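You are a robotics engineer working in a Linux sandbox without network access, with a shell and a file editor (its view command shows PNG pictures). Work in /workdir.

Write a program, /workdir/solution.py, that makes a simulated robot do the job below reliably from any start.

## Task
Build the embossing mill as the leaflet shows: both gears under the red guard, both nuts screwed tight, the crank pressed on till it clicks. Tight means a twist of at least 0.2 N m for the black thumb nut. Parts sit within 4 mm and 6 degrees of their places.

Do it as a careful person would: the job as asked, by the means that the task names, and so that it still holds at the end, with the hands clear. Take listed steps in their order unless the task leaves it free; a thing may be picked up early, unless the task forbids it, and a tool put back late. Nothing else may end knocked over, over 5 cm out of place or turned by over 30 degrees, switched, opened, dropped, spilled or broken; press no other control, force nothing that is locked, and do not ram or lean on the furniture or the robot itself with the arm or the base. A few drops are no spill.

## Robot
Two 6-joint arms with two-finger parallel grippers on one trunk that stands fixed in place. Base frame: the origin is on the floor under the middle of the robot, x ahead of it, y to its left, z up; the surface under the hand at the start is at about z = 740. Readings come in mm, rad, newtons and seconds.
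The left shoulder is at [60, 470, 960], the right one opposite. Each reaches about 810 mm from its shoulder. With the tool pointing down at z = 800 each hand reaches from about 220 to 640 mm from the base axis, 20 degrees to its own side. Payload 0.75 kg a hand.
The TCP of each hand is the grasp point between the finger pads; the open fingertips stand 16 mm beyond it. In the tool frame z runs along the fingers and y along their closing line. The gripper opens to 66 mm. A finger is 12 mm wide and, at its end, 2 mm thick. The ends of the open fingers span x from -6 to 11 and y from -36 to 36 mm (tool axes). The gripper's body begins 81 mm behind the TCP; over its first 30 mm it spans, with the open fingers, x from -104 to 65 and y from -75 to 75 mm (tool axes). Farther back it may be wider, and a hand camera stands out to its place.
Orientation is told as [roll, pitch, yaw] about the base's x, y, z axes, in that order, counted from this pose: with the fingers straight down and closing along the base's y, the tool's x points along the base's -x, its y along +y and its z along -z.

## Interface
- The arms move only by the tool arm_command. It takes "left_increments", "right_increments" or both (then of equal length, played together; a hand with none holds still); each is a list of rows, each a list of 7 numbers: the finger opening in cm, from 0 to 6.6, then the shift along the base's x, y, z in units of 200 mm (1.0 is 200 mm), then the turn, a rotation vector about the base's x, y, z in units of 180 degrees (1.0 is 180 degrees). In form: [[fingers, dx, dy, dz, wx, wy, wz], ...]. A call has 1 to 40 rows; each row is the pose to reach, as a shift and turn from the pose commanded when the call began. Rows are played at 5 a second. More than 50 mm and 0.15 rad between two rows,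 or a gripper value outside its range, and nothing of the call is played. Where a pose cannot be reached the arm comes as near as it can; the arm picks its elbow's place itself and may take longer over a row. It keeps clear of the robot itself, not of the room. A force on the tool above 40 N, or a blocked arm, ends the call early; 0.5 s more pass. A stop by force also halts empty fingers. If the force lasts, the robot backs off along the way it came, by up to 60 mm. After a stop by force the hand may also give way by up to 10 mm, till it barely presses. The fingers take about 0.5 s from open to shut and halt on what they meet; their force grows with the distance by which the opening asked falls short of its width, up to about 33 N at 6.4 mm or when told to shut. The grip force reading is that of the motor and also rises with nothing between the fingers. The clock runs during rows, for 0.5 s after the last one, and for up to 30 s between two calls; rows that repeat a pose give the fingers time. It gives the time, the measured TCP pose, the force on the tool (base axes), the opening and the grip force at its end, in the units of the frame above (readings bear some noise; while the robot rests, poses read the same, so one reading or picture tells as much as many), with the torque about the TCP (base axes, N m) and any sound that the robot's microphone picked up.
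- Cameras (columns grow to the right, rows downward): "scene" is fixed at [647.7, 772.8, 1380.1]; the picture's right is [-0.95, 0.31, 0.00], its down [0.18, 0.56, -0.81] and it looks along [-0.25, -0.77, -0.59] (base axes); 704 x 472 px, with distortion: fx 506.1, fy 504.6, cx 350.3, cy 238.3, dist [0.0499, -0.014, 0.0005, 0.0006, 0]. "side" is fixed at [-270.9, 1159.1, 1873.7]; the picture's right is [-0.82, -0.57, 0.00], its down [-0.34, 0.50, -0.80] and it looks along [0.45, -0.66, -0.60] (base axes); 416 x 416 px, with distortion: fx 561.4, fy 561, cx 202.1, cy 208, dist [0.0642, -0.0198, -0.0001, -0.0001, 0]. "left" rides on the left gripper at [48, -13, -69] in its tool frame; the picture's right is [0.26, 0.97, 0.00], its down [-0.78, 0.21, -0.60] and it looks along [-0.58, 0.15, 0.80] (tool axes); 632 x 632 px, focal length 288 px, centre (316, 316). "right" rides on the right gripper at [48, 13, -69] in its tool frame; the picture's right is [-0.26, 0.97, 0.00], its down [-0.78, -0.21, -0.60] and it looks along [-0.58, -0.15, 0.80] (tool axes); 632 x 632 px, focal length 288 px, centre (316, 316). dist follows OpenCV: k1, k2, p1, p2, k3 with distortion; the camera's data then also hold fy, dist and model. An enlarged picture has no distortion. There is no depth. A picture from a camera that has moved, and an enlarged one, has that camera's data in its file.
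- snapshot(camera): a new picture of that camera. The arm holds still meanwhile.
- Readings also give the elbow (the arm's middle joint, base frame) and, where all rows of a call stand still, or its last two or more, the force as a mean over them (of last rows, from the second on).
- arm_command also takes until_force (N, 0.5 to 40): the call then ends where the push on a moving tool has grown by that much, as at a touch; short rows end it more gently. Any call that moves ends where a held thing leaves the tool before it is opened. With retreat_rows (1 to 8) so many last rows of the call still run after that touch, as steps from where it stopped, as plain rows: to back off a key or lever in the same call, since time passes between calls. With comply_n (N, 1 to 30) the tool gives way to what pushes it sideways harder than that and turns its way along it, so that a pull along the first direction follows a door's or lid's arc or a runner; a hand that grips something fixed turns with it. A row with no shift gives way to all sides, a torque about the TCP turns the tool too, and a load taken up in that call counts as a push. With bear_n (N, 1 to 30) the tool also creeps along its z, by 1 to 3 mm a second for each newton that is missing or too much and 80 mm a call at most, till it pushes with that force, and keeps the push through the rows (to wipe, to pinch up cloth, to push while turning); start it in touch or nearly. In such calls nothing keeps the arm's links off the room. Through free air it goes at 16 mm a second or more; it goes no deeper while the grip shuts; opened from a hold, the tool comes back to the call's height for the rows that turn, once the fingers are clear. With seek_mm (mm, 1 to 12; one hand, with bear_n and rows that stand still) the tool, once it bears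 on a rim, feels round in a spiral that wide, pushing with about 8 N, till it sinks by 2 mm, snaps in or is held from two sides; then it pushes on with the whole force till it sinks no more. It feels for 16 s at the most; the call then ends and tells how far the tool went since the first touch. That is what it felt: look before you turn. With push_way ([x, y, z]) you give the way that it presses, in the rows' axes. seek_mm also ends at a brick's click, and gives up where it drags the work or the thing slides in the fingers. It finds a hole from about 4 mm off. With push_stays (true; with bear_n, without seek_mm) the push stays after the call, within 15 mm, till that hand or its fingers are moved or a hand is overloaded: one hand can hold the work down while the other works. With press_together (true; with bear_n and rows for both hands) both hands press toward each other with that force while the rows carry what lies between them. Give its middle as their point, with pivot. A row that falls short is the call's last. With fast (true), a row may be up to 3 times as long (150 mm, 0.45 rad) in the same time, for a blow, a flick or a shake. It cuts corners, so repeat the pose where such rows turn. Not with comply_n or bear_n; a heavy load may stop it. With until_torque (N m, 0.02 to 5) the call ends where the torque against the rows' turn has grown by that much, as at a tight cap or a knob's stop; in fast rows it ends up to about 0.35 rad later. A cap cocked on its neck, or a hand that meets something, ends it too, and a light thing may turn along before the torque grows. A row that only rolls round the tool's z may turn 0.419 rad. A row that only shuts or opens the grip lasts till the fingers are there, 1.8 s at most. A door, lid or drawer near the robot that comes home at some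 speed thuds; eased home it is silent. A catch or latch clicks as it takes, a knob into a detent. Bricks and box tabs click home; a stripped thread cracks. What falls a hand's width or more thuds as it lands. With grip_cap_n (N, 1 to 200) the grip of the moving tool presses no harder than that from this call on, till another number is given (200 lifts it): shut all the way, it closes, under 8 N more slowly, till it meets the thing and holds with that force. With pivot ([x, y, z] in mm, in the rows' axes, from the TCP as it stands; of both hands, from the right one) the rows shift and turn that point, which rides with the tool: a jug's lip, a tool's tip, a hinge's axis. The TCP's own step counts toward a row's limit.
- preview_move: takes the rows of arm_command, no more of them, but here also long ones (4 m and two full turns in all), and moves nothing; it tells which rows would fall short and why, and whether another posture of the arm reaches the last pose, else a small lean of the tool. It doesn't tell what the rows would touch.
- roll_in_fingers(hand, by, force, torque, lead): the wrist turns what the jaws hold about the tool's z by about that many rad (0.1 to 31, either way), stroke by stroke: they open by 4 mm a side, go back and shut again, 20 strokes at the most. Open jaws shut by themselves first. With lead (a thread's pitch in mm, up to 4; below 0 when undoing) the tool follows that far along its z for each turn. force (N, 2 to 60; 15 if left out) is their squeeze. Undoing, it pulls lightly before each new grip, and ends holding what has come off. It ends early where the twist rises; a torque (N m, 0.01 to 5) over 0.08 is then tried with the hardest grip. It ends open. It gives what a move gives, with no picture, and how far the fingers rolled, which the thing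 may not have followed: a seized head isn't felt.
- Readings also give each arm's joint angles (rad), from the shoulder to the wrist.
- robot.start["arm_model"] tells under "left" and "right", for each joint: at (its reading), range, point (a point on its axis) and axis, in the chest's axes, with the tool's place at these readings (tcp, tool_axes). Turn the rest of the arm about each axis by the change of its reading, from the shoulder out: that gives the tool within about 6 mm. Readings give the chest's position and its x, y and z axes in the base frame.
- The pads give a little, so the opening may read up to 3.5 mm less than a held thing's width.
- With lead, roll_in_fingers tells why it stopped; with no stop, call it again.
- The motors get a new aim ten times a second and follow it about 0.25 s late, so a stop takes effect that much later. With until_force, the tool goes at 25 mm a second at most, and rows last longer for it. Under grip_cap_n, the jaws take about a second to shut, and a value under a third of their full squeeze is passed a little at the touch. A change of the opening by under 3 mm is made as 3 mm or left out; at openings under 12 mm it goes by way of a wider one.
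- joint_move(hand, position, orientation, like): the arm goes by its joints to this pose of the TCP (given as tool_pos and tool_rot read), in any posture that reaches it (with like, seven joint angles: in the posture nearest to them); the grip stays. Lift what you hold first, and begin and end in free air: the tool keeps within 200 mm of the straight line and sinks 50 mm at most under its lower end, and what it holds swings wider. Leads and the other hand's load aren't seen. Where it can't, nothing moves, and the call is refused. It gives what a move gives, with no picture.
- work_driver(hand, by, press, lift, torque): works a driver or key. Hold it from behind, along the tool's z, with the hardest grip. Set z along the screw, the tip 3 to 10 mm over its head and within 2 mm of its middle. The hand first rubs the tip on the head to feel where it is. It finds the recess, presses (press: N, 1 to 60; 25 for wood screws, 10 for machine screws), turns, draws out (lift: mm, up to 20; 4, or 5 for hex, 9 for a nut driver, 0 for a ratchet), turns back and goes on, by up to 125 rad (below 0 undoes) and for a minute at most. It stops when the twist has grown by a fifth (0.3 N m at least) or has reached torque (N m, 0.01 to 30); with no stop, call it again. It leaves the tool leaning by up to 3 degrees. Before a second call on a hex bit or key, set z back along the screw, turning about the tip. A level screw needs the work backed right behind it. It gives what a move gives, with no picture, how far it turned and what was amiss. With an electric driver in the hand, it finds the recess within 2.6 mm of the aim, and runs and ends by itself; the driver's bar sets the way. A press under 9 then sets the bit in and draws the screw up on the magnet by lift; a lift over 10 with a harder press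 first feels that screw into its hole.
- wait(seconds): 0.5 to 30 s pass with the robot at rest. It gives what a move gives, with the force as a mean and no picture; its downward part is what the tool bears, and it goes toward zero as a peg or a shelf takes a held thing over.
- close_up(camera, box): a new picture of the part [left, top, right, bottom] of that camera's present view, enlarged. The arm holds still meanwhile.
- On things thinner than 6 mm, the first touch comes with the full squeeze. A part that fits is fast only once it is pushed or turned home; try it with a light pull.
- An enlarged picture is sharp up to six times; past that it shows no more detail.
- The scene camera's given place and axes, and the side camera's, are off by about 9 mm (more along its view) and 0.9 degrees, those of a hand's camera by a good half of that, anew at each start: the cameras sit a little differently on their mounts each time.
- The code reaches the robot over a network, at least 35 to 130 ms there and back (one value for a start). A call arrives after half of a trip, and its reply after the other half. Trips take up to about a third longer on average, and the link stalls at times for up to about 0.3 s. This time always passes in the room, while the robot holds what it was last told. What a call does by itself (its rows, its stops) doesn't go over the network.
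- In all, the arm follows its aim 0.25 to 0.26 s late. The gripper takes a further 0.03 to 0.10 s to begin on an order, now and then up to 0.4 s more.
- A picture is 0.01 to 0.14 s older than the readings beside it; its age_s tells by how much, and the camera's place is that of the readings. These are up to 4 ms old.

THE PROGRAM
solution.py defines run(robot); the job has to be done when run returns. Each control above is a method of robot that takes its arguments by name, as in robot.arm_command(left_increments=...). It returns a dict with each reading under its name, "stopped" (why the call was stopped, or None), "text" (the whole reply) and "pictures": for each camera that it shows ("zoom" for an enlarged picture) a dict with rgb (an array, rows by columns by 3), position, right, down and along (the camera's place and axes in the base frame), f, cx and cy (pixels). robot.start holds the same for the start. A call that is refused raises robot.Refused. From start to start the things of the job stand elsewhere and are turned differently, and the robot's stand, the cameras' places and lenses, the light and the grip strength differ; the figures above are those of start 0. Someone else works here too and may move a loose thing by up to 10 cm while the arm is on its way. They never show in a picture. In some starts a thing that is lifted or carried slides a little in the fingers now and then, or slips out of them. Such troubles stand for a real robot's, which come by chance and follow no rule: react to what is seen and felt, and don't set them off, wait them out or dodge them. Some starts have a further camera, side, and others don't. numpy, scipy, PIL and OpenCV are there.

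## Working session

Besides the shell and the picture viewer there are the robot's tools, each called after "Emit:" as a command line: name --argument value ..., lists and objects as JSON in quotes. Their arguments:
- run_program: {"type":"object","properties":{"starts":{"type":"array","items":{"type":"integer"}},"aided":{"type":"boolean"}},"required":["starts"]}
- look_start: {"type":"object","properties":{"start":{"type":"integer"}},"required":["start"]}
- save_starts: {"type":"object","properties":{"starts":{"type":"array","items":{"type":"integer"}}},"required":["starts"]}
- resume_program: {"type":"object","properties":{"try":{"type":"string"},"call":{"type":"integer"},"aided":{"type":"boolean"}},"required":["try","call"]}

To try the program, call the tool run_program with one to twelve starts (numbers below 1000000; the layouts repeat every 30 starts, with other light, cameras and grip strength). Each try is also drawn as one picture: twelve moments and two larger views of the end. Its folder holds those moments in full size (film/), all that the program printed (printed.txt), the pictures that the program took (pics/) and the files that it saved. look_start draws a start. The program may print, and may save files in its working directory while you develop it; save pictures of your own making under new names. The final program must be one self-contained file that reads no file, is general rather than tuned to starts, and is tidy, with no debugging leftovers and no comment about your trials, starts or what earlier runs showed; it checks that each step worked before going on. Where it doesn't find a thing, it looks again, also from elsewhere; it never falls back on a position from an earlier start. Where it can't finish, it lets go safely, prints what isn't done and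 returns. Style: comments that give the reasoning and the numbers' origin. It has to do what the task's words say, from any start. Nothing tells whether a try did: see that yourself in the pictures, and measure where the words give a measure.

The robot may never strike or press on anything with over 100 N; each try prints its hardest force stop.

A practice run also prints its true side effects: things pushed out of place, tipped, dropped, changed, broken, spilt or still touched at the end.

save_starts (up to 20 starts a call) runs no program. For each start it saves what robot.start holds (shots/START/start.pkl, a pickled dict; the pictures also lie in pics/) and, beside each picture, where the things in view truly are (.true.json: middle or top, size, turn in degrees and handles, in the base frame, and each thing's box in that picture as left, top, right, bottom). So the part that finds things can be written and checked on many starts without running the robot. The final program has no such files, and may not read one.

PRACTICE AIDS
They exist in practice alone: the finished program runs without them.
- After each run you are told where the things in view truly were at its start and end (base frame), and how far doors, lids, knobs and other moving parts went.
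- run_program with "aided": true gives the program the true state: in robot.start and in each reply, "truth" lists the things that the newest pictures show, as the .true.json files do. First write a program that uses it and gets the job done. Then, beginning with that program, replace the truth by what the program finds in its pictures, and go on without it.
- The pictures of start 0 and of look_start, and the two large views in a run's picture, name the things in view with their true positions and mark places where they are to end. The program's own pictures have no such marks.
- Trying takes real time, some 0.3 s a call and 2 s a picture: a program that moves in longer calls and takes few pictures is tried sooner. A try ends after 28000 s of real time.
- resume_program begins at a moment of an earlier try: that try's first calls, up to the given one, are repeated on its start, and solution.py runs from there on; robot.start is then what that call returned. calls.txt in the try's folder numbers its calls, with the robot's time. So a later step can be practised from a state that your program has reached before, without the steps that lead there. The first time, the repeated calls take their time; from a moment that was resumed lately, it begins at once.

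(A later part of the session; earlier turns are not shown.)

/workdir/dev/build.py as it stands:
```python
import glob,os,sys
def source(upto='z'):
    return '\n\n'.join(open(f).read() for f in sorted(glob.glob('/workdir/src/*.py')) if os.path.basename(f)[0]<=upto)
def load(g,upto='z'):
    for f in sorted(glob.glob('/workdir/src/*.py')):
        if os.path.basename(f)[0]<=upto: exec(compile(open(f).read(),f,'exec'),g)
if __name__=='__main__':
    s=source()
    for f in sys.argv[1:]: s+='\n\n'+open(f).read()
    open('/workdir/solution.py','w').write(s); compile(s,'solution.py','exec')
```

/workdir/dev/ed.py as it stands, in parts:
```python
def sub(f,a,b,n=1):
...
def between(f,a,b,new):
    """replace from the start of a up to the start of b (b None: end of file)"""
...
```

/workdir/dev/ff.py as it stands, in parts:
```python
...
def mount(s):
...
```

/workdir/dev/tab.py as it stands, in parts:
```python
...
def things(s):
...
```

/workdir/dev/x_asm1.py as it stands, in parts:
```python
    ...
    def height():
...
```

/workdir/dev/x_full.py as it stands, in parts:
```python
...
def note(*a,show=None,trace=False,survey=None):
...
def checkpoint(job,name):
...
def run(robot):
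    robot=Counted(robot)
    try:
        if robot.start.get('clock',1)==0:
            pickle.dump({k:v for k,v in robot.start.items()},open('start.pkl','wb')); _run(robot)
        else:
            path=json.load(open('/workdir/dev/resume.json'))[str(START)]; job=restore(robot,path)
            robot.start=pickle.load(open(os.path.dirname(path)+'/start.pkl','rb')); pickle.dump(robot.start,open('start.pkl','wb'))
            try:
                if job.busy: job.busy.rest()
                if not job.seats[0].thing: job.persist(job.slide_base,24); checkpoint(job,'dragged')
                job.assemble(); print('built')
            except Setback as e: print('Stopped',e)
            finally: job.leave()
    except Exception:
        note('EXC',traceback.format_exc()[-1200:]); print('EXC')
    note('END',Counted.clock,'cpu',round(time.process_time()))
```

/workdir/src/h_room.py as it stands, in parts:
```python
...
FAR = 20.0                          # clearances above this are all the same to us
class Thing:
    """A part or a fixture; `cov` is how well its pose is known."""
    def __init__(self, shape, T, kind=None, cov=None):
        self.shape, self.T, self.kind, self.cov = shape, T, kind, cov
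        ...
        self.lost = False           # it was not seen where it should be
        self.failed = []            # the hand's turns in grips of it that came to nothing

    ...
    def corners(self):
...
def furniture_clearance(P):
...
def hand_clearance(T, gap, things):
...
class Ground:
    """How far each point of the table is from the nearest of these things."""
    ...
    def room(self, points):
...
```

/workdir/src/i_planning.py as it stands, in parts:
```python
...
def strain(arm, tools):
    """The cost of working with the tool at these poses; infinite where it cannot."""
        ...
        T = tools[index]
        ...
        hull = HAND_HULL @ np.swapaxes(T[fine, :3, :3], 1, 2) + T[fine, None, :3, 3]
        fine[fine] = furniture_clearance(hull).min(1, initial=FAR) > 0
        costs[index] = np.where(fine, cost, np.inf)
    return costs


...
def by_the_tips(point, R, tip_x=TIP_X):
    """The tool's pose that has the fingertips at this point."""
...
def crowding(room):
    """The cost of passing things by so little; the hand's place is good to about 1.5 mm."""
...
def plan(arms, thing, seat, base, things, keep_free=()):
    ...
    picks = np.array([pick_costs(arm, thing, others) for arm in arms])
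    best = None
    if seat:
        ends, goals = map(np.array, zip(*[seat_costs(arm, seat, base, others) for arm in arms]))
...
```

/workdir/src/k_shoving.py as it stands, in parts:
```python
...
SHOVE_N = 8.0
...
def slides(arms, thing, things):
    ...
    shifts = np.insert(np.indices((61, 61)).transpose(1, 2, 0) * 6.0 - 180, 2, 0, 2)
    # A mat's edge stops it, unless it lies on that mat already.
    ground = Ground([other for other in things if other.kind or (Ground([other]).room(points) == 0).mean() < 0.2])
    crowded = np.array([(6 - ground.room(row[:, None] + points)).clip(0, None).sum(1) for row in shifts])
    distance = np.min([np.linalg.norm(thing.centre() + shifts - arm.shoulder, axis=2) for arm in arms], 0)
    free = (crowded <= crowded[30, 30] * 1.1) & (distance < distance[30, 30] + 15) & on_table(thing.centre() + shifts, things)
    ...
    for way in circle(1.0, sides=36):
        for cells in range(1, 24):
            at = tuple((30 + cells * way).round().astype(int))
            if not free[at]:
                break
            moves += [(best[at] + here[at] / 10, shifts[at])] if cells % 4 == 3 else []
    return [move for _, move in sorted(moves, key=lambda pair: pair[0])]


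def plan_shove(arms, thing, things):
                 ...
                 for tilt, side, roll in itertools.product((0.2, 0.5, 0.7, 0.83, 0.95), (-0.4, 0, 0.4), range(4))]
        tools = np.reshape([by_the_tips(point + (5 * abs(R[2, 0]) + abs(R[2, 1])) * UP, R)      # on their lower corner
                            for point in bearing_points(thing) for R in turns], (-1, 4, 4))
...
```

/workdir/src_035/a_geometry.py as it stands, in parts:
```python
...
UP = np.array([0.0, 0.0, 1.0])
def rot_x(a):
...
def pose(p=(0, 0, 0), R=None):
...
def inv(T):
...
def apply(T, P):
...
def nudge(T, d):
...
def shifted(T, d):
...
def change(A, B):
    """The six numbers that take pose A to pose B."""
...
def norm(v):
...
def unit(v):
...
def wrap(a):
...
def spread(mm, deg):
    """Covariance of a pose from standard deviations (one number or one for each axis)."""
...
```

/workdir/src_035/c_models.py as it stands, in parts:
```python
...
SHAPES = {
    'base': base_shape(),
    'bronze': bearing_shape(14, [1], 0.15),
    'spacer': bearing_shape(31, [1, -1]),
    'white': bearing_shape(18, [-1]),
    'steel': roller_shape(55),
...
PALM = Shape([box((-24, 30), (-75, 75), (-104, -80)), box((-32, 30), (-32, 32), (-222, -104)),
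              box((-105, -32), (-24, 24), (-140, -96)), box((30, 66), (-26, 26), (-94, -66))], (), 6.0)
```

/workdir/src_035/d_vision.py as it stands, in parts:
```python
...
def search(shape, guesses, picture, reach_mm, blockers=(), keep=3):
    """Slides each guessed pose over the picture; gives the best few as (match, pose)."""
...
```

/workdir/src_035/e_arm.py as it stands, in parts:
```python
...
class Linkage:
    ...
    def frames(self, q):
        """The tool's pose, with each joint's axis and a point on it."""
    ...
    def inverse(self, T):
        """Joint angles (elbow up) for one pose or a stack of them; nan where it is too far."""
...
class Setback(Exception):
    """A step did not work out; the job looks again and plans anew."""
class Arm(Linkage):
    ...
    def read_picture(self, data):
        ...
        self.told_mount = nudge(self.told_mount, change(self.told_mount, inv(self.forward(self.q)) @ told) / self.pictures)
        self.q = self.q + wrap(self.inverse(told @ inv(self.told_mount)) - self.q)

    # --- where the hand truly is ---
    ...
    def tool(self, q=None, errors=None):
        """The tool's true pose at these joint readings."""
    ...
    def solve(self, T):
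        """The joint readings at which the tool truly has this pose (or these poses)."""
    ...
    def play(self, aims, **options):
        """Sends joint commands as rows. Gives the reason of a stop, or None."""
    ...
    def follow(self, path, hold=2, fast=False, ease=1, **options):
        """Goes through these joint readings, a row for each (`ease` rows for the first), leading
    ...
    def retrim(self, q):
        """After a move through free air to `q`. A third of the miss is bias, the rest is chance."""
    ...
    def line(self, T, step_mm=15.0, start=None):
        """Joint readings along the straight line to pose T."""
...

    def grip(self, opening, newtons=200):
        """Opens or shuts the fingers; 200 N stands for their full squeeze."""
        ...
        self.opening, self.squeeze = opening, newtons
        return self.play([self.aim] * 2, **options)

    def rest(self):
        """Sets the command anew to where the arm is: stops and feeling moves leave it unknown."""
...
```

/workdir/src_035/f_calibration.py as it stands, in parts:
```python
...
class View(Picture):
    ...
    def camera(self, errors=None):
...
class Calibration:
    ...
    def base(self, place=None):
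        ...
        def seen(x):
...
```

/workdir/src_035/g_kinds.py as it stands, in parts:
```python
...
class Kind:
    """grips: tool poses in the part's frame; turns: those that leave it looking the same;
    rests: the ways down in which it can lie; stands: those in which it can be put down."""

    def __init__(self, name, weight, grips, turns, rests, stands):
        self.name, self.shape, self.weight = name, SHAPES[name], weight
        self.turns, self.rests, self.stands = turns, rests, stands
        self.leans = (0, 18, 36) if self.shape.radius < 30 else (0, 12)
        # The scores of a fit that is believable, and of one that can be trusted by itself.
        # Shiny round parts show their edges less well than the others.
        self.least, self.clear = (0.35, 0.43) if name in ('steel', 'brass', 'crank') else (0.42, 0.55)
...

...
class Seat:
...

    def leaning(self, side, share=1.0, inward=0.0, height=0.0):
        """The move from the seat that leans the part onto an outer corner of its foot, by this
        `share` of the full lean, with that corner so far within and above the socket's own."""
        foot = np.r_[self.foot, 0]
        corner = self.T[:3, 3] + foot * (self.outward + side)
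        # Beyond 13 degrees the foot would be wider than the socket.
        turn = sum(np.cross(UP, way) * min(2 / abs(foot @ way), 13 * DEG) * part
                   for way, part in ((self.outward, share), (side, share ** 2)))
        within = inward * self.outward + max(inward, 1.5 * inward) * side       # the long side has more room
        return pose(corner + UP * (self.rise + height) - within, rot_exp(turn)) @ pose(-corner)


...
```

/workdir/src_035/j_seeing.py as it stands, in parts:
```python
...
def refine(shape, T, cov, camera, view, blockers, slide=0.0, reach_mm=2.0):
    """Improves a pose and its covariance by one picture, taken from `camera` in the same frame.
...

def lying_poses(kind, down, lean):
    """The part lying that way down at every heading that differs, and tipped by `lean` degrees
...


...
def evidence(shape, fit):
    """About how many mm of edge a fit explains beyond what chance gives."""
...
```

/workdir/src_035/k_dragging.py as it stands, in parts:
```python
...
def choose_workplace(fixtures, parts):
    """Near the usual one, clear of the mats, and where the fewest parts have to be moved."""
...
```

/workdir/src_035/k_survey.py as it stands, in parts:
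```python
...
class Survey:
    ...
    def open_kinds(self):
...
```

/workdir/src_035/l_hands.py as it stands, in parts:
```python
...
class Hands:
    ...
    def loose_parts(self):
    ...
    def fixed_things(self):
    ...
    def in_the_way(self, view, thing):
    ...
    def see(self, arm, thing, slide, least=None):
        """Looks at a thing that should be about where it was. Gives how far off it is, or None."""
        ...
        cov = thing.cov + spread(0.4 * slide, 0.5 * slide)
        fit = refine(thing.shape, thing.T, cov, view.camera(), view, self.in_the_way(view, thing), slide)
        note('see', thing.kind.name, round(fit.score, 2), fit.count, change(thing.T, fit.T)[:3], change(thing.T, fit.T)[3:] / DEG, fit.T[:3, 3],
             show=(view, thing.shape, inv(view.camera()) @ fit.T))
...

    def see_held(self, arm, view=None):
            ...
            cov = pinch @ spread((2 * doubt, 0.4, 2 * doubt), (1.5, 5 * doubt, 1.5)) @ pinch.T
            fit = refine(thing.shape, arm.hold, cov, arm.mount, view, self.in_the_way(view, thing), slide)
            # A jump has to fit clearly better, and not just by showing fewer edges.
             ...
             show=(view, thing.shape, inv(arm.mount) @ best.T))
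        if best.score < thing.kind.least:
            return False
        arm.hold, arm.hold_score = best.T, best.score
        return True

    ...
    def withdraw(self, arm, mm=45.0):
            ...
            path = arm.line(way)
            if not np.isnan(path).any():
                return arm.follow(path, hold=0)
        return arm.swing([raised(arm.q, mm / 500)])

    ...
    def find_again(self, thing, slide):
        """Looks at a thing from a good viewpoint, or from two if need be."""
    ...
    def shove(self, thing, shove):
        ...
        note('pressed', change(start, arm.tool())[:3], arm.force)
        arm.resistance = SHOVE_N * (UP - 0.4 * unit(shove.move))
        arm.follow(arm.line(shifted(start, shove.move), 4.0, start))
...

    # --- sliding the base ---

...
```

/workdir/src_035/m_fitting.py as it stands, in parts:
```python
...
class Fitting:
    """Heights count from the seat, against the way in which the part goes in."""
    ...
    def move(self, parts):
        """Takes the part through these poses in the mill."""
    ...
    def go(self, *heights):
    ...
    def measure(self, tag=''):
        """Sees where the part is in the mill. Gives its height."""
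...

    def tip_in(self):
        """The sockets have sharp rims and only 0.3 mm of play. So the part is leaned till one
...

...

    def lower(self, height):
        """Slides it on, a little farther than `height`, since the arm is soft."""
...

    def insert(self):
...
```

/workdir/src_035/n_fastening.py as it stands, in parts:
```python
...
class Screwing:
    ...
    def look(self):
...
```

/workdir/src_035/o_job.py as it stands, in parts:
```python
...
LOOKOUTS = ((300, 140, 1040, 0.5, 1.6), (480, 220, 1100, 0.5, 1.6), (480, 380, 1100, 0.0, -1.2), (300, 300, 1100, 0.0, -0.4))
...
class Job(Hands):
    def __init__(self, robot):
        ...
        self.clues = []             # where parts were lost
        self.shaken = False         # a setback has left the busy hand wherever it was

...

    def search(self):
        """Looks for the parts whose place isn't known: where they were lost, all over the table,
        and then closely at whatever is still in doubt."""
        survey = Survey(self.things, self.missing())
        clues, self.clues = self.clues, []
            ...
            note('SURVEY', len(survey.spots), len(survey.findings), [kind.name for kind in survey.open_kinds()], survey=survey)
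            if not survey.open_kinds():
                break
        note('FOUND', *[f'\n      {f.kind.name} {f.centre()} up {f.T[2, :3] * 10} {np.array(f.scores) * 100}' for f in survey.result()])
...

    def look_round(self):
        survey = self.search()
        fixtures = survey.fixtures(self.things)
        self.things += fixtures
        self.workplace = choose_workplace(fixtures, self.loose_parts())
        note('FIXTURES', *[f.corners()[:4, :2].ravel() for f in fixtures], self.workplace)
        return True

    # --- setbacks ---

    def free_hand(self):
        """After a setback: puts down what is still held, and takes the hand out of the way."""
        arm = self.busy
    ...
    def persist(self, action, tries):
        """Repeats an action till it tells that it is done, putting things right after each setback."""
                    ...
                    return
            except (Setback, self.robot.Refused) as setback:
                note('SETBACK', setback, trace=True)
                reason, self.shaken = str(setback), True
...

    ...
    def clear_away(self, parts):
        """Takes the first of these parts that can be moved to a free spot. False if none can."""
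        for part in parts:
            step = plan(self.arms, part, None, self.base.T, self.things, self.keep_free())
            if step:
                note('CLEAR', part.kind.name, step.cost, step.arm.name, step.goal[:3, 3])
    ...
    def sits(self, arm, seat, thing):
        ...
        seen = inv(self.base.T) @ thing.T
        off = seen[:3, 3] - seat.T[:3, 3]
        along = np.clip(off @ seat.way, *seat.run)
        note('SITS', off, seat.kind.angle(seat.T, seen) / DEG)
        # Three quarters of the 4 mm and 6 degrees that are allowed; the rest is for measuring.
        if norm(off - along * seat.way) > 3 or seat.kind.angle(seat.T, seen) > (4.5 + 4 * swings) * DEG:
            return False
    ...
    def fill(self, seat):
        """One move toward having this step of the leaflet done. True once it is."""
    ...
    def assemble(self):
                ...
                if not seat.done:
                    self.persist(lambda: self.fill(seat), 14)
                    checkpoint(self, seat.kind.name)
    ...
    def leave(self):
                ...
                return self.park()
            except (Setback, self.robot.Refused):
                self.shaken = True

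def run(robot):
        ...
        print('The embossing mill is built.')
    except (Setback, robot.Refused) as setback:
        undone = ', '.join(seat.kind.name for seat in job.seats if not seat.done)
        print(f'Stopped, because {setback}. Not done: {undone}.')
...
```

```bash
cd /workdir; cat > /tmp/e2.py <<'E'
import sys; sys.path.insert(0,'/workdir/dev')
from ed import *
# --- arm
sub('src/e_arm.py','''        self.q = self.q + wrap(self.inverse(told @ inv(self.told_mount)) - self.q)
''','''        q = self.inverse(told @ inv(self.told_mount))
        if not np.isnan(q).any():       # as it can be with the arm stretched
            self.q = self.q + wrap(q - self.q)
''')
sub('src/e_arm.py','''        return self.play([self.aim] * 2, **options)
''','''        if self.play([self.aim] * 2, **options):        # a stop halts the fingers, too
            self.rest()
            self.play([self.aim] * 2)
''')
sub('src/e_arm.py','''    def grip(self, opening''','''    def sway(self, point, shifts):
        """Moves a point that rides with the tool by these few millimetres, one after the other.

        A shoulder that turns round misses by up to 5 mm in height. So it may only go on down, the
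        elbow rests, and the waist and the wrist do the rest: the tool turns by a degree or two.
        """
        _, axes, points = self.frames(self.q + self.errors[:6])
        path = [self.q]
        for shift in shifts:
            effect = np.vstack([np.cross(axes, point - points).T, 40 * axes.T]) * (1, 1, 0, 1, 1, 1)
            step = np.linalg.pinv(effect)[:, :3] @ shift
            if step[1] < 0:
                effect[2] = effect[:, 1] = 0
                step = np.linalg.pinv(effect)[:, :3] @ shift
            path += list(np.linspace(path[-1], path[-1] + step, int(norm(shift) / 2) + 2)[1:])
        return self.follow(path[1:])

    def grip(self, opening''')
# --- strain
sub('src/i_planning.py','''        fine[fine] = furniture_clearance(hull).min(1, initial=FAR) > 0
''','''        room = furniture_clearance(hull)
        cost[fine] += 0.04 * (15 - room[:, -len(PALM.corners):].min(1, initial=FAR)).clip(0, None)
        fine[fine] = room.min(1, initial=FAR) > 0
''')
# --- flips
sub('src/g_kinds.py','''    rests: the ways down in which it can lie; stands: those in which it can be put down."""

    def __init__(self, name, weight, grips, turns, rests, stands):
        self.name, self.shape, self.weight = name, SHAPES[name], weight
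        self.turns, self.rests, self.stands = turns, rests, stands
''','''    rests: the ways down in which it can lie; stands: those in which it can be put down."""

    def __init__(self, name, weight, grips, turns, rests, stands):
        self.name, self.shape, self.weight = name, SHAPES[name], weight
        self.turns, self.rests, self.stands = turns, rests, stands
        # Turned end for end these have the same outline, and from some sides the same look.
        self.flip = pose(self.shape.middle, rot_x(np.pi)) @ pose(-self.shape.middle) if name in ('guard', 'bronze', 'white') else None
''')
sub('src/j_seeing.py','''def lying_poses(''','''def other_way_up(kind, fit, camera, view, blockers):
    """A fit of the part turned end for end, if that explains clearly more of the picture."""
    if kind.flip is not None:
        other = refine(kind.shape, fit.T @ kind.flip, spread(1, 1), camera, view, blockers)
        note('  flip', kind.name, round(fit.score, 2), fit.count, round(other.score, 2), other.count, round(evidence(kind.shape, other) / (evidence(kind.shape, fit) + 1e-6), 2))
        if other.score > kind.clear and evidence(kind.shape, other) > 1.12 * evidence(kind.shape, fit) + 12:
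            return other
    return None


def lying_poses(''')
sub('src/l_hands.py','''        fit = refine(thing.shape, thing.T, cov, view.camera(), view, self.in_the_way(view, thing), slide)
''','''        blockers = self.in_the_way(view, thing)
        fit = refine(thing.shape, thing.T, cov, view.camera(), view, blockers, slide)
        fit = other_way_up(thing.kind, fit, view.camera(), view, blockers) or fit
''')
sub('src/l_hands.py','''        best = None
        for slide, doubt, margin''','''        best, blockers = None, self.in_the_way(view, thing)
        for slide, doubt, margin''')
sub('src/l_hands.py','''arm.mount, view, self.in_the_way(view, thing), slide)''','''arm.mount, view, blockers, slide)''')
sub('src/l_hands.py','''        if best.score < thing.kind.least:
            return False
        arm.hold, arm.hold_score = best.T, best.score
''','''        other = other_way_up(thing.kind, best, arm.mount, view, blockers)
        if other:
            arm.hold, arm.hold_score, thing.origin = other.T, other.score, thing.origin @ thing.kind.flip
            raise Setback('it is the other way up')
        if best.score < thing.kind.least:
            return False
        arm.hold, arm.hold_score = best.T, best.score
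''')
sub('src/l_hands.py','''            if not np.isnan(path).any():
                return arm.follow(path, hold=0)''','''            if (path[:, 2] > 0.35).all():
                return arm.follow(path, hold=0)''')
# --- shove
between('src/l_hands.py','''        arm.resistance = SHOVE_N * (UP - 0.4''','''    # --- sliding the base''','''        way, length = unit(shove.move), norm(shove.move)
        arm.resistance = SHOVE_N * (UP - 0.4 * way)
        # Fingers that have slid off the part would drag the mat along, so it is watched.
        stages = [0, *np.arange(15, length - 10, 35), length]
        for first, last in zip(stages, stages[1:]):
            before = arm.tool()
            stopped = arm.follow(arm.line(shifted(start, way * last), 4.0, shifted(start, way * first)))
            thing.T = shifted(thing.T, change(before, arm.tool())[:3] * (1, 1, 0))
            thing.cov = spread((3, 3, 2), (3, 3, 6))
            behind = self.see(arm, thing, 15)
            note('shoved', way * last, change(start, arm.tool())[:3], arm.force, behind)
            if stopped or behind is None or behind > 10:
                thing.balked.append(way)
                break
        arm.resistance = np.zeros(3)
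        arm.follow(arm.line(shifted(arm.tool(), UP * 45)))
        thing.cov = spread((5, 5, 2), (3, 3, 8))
        self.find_again(thing, 15)

''')
sub('src/h_room.py','''        self.failed = [] ''','''        self.balked = []            # the ways in which it did not follow a shove
        self.failed = [] ''')
between('src/k_shoving.py','''    # A mat's edge stops it''','''    distance = np.min''','''    # A mat's edge stops it, unless it lies partly on that mat already; even then it climbs badly.
    under = [other for other in things if not other.kind and (Ground([other]).room(points) == 0).mean() > 0.2]
    ground, mats = Ground([other for other in things if other not in under]), Ground(under)
    crowded = np.array([(6 - ground.room(row[:, None] + points)).clip(0, None).sum(1) for row in shifts])
    borne = np.array([(mats.room(row[:, None] + points) == 0).mean(1) for row in shifts])
''')
sub('src/k_shoving.py','''        for cells in range(1, 24):
            at = tuple((30 + cells * way).round().astype(int))
            if not free[at]:
                break
            moves += [(best[at] + here[at] / 10, shifts[at])] if cells % 4 == 3 else []
''','''        doubt, climb = sum(3 * np.exp(4 * (way @ other[:2] - 1)) for other in thing.balked), 0.0
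        for cells in range(1, 24):
            at = tuple((30 + cells * way).round().astype(int))
            if not free[at]:
                break
            climb = max(climb, borne[at] - borne[30, 30])
            moves += [(best[at] + here[at] / 10 + doubt + 3 * climb, shifts[at])] if cells % 4 == 3 else []
''')
sub('src/k_shoving.py','''by_the_tips(point + (5 * abs(R[2, 0]) + abs(R[2, 1])) * UP, R)      # on their lower corner''','''by_the_tips(point + R @ (np.sign(R[2].round(2)) * (4.5, 1, 0)), R)      # on their lower edge''')
# --- tip in
between('src/m_fitting.py','    def tip_in(self):','    def lower(self','''    def lower_corner(self, side):
        """Where the foot's low corner is, and how far beyond its seat to that side, outward, and over the rim."""
        seat = self.seat
        at = apply(self.part @ inv(self.goal), seat.corner(side))
        return apply(self.mill, at), np.array([side, seat.outward, UP]) @ (at - seat.corner(side) - UP * seat.rise)

    def poise(self, side, offset):
        """Leans the part, with its low corner 5 mm over the socket and 4 mm within its walls."""
        def leaned(height):
            return shifted(self.seat.leaning(side, 1, 4, height) @ self.goal, offset)

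        for tries in range(5):
            start, way = self.part, change(self.part, leaned(10))
            self.move([nudge(start, way * t + np.r_[UP * 12 * t * (1 - t), 0, 0, 0]) for t in np.arange(1, 7) / 6]
                      + [leaned(7), leaned(5)])
            aimed = self.arm.solve(self.tool(leaned(5)))
            self.measure('LEANED')
            self.arm.retrim(aimed)
            miss = apply(self.part @ inv(leaned(5)), apply(leaned(5) @ inv(self.goal), self.seat.corner(side)))
            miss -= apply(leaned(5) @ inv(self.goal), self.seat.corner(side))
            note('     corner', offset, miss, (self.arm.q - aimed) * 1000)
            if abs(miss[:2]).max() < 1.6 + 0.2 * tries:
                break
        self.move([leaned(height) for height in (3, 1, -1, -3, -4)])

    def hook(self, side):
        """Draws the dipped corner to both walls, aiming 3 mm beyond. False if it is not in the socket."""
        R, drawn = self.mill[:3, :3], False
        for _ in range(5):
            self.measure('HOOK')
            point, (along, out, over) = self.lower_corner(side)
            note('     low', np.array([along, out, over]))
            if over > -1.2 and max(along, out) > -0.5:
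                return False
            if over > -1.2:
                self.arm.sway(point, [UP * (-3.5 - over)])
            elif drawn and min(along, out) > -1.5:
                break
            else:
                self.arm.sway(point, [R @ self.seat.outward * (3 - out), R @ side * (2.5 - along)])
                drawn = True
        return drawn

    def tip_in(self):
        """The sockets have sharp rims and only 0.3 mm of play. So the part is leaned till one
        corner of its foot hangs 3 mm lower than the next, that corner is dipped in and drawn into
        the socket's own, and the part is stood up as it sinks. This forgives 3 mm each way."""
        arm, seat, others = self.arm, self.seat, self.hands.others(self.thing)

        def cost(side):
            T = self.tool(seat.leaning(side) @ self.goal)
            return strain(arm, T[None])[0] + crowding(hand_clearance(T, arm.gap, others))

        def stand_up(*steps):
            self.move([shifted(seat.leaning(side, *step) @ self.goal, offset * swing) for step in steps])

        side = min(seat.sides, key=cost)
        note('side', side, cost(side), cost(-side))
        # Pictures tell least well how far the part has swung between the fingers, so later
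        # tries aim to one side and the other.
        swing = unit(np.cross((self.goal @ inv(arm.hold))[:3, 1], UP))
        for offset in (0, 0, 0, 2.5, -2.5):
            self.poise(side, offset * swing)
            if self.hook(side):
                stand_up((0.85, -3, -5.5), (0.72, -3, -6), (0.6, -3, -6.5), (0.45, -2, -7.5), (0.3, -1, -8))
                if self.measure('TIPPED') < seat.rise - 3 and norm(self.aside) < 3.5:
                    stand_up((0.2, 0, -9), (0.1, 0, -11), (0, 0, -12), (0, 0, -13.5))
                    self.measure('STOOD')
                    return
        raise Setback('it does not go in')

''')
sub('src/m_fitting.py','''            miss = apply(self.part @ inv(leaned(5)), apply(leaned(5) @ inv(self.goal), self.seat.corner(side)))
            miss -= apply(leaned(5) @ inv(self.goal), self.seat.corner(side))
''','''            miss = apply((self.part - leaned(5)) @ inv(self.goal), self.seat.corner(side))
''')
sub('src/g_kinds.py','''    def leaning(self, side, share''','''    def corner(self, side):
        """An outer corner of the seated part's foot."""
        return self.T[:3, 3] + np.r_[self.foot, 0] * (self.outward + side)

    def leaning(self, side, share''')
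sub('src/g_kinds.py','''        foot = np.r_[self.foot, 0]
        corner = self.T[:3, 3] + foot * (self.outward + side)
''','''        foot, corner = np.r_[self.foot, 0], self.corner(side)
''')
sub('src/g_kinds.py','max(inward, 1.5 * inward)','max(inward, 1.25 * inward)')
# --- job
sub('src/o_job.py','''        off = seen[:3, 3] - seat.T[:3, 3]
        along =''','''        off = seen[:3, 3] - seat.T[:3, 3]
        # It cannot be lower than its seat: that is an error in its distance from the camera.
        sight = seen[:3, 3] - apply(inv(self.base.T) @ arm.tool(), arm.mount[:3, 3])
        off -= sight / sight[2] * np.clip(off[2], -4, 0)
        along =''')
sub('src/o_job.py','''    def search(self):
        """Looks for the parts whose place isn't known: where they were lost, all over the table,
        and then closely at whatever is still in doubt."""
''','''    def search(self, least=0):
        """Looks for the parts whose place isn't known: where they were lost, all over the table,
        and then closely at whatever is still in doubt. It makes `least` stops in any case."""
''')
sub('src/o_job.py','''            if not survey.open_kinds():
                break''','''            if not survey.open_kinds() and len(survey.tops) >= least:
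                break''')
between('src/o_job.py','    def look_round(self):','    # --- setbacks','''    def look_round(self):
        """Maps the whole table: the parts, and the mats and the leaflet, which can shift as well."""
        self.clues = []
        survey = self.search(2 * len(LOOKOUTS))
        fixtures = survey.fixtures(self.things)
        self.things = [thing for thing in self.things if thing.kind] + fixtures
        if self.workplace is None:
            self.workplace = choose_workplace(fixtures, self.loose_parts())
        note('FIXTURES', *[f.corners()[:4, :2].ravel() for f in fixtures], self.workplace)
        return True

''')
sub('src/o_job.py','''            for part in parts:
                part.lost = True
            raise Setback('no grip reaches the part')''','''            self.things = self.fixed_things()
            self.look_round()
            raise Setback('no grip reaches the part')''')
sub('src/o_job.py','''            except (Setback, self.robot.Refused) as setback:
                note(''','''            except self.setbacks as setback:
                note(''')
sub('src/o_job.py','''            except (Setback, self.robot.Refused):
                self.shaken''','''            except self.setbacks:
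                self.shaken''')
sub('src/o_job.py','''    except (Setback, robot.Refused) as setback:
        undone''','''    except job.setbacks as setback:
        undone''')
sub('src/o_job.py','''        self.shaken = False         # a setback''','''        self.setbacks = (Setback, robot.Refused, ValueError)       # the last: a fit or path with no solution
        self.shaken = False         # a setback''')
sub('src/o_job.py','self.fill(seat), 14)','self.fill(seat), 25)')
E
python3 /tmp/e2.py; python3 dev/build.py dev/x_full.py; python3 dev/lint.py; grep -n "def apply" -A3 src/a_geometry.py; grep -n "class Fit" -A8 src/d_vision.py
```

```text
undefined set()
unknown attrs set()
unused {'SURVEYS'} {'persistent_load', 'persistent_id'}
57:def apply(T, P):
58-    return np.asarray(P, float) @ T[:3, :3].T + T[:3, 3]
59-
60-
61:def apply_each(poses, point):
62-    return poses[..., :3, :3] @ np.asarray(point, float) + poses[..., :3, 3]
63-
64-
79:class Fit:
80-    """A pose found in a picture: `info` is what the picture alone tells (inverse covariance)."""
81-
82-    def __init__(self, T, info, score, count):
83-        self.T, self.info, self.score, self.count = T, info, score, count
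84-        self.cov = None
85-
86-
87-def fit_edges(shape, T, picture, prior, cov, blockers=(), reach_mm=3.0):
```

```bash
cd /workdir; cat > /tmp/e3.py <<'E'
import sys; sys.path.insert(0,'/workdir/dev')
from ed import *
between('src/o_job.py','''        # It cannot be lower than its seat''','''        along =''','''        off[2] -= np.clip(off[2], -2.5, 0)      # it cannot be too low: pictures tell distances least well
''')
E
python3 /tmp/e3.py; cat > dev/x_tip.py <<'E'
_tip=Fitting.tip_in
def tip_again(s):
    for k in range(3):
        _tip(s)
        if k<2 and s.seat.kind.name=='table' or k<1:
            s.go(s.seat.rise+2,s.seat.rise+10); s.measure('OUT')
        else: return
Fitting.tip_in=tip_again
def assemble(s):
    for seat in s.seats:
        if seat.kind.name in('plate','nut','brass','steel'):
            t=Thing(seat.kind.shape,s.base.T@seat.T,seat.kind,spread(1,1)); t.fitted=seat.T; s.things.append(t)
    for seat in s.seats:
        if seat.foot:
            s.persist(lambda: s.fill(seat),14); checkpoint(s,seat.kind.name)
Job.assemble=assemble
E
python3 dev/build.py dev/x_full.py dev/x_tip.py; python3 dev/lint.py; rm -rf runs/03[0-4]*/pics runs/02*/pics
```

```text
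undefined set()
unknown attrs set()
unused {'SURVEYS'} {'persistent_load', 'persistent_id'}
```

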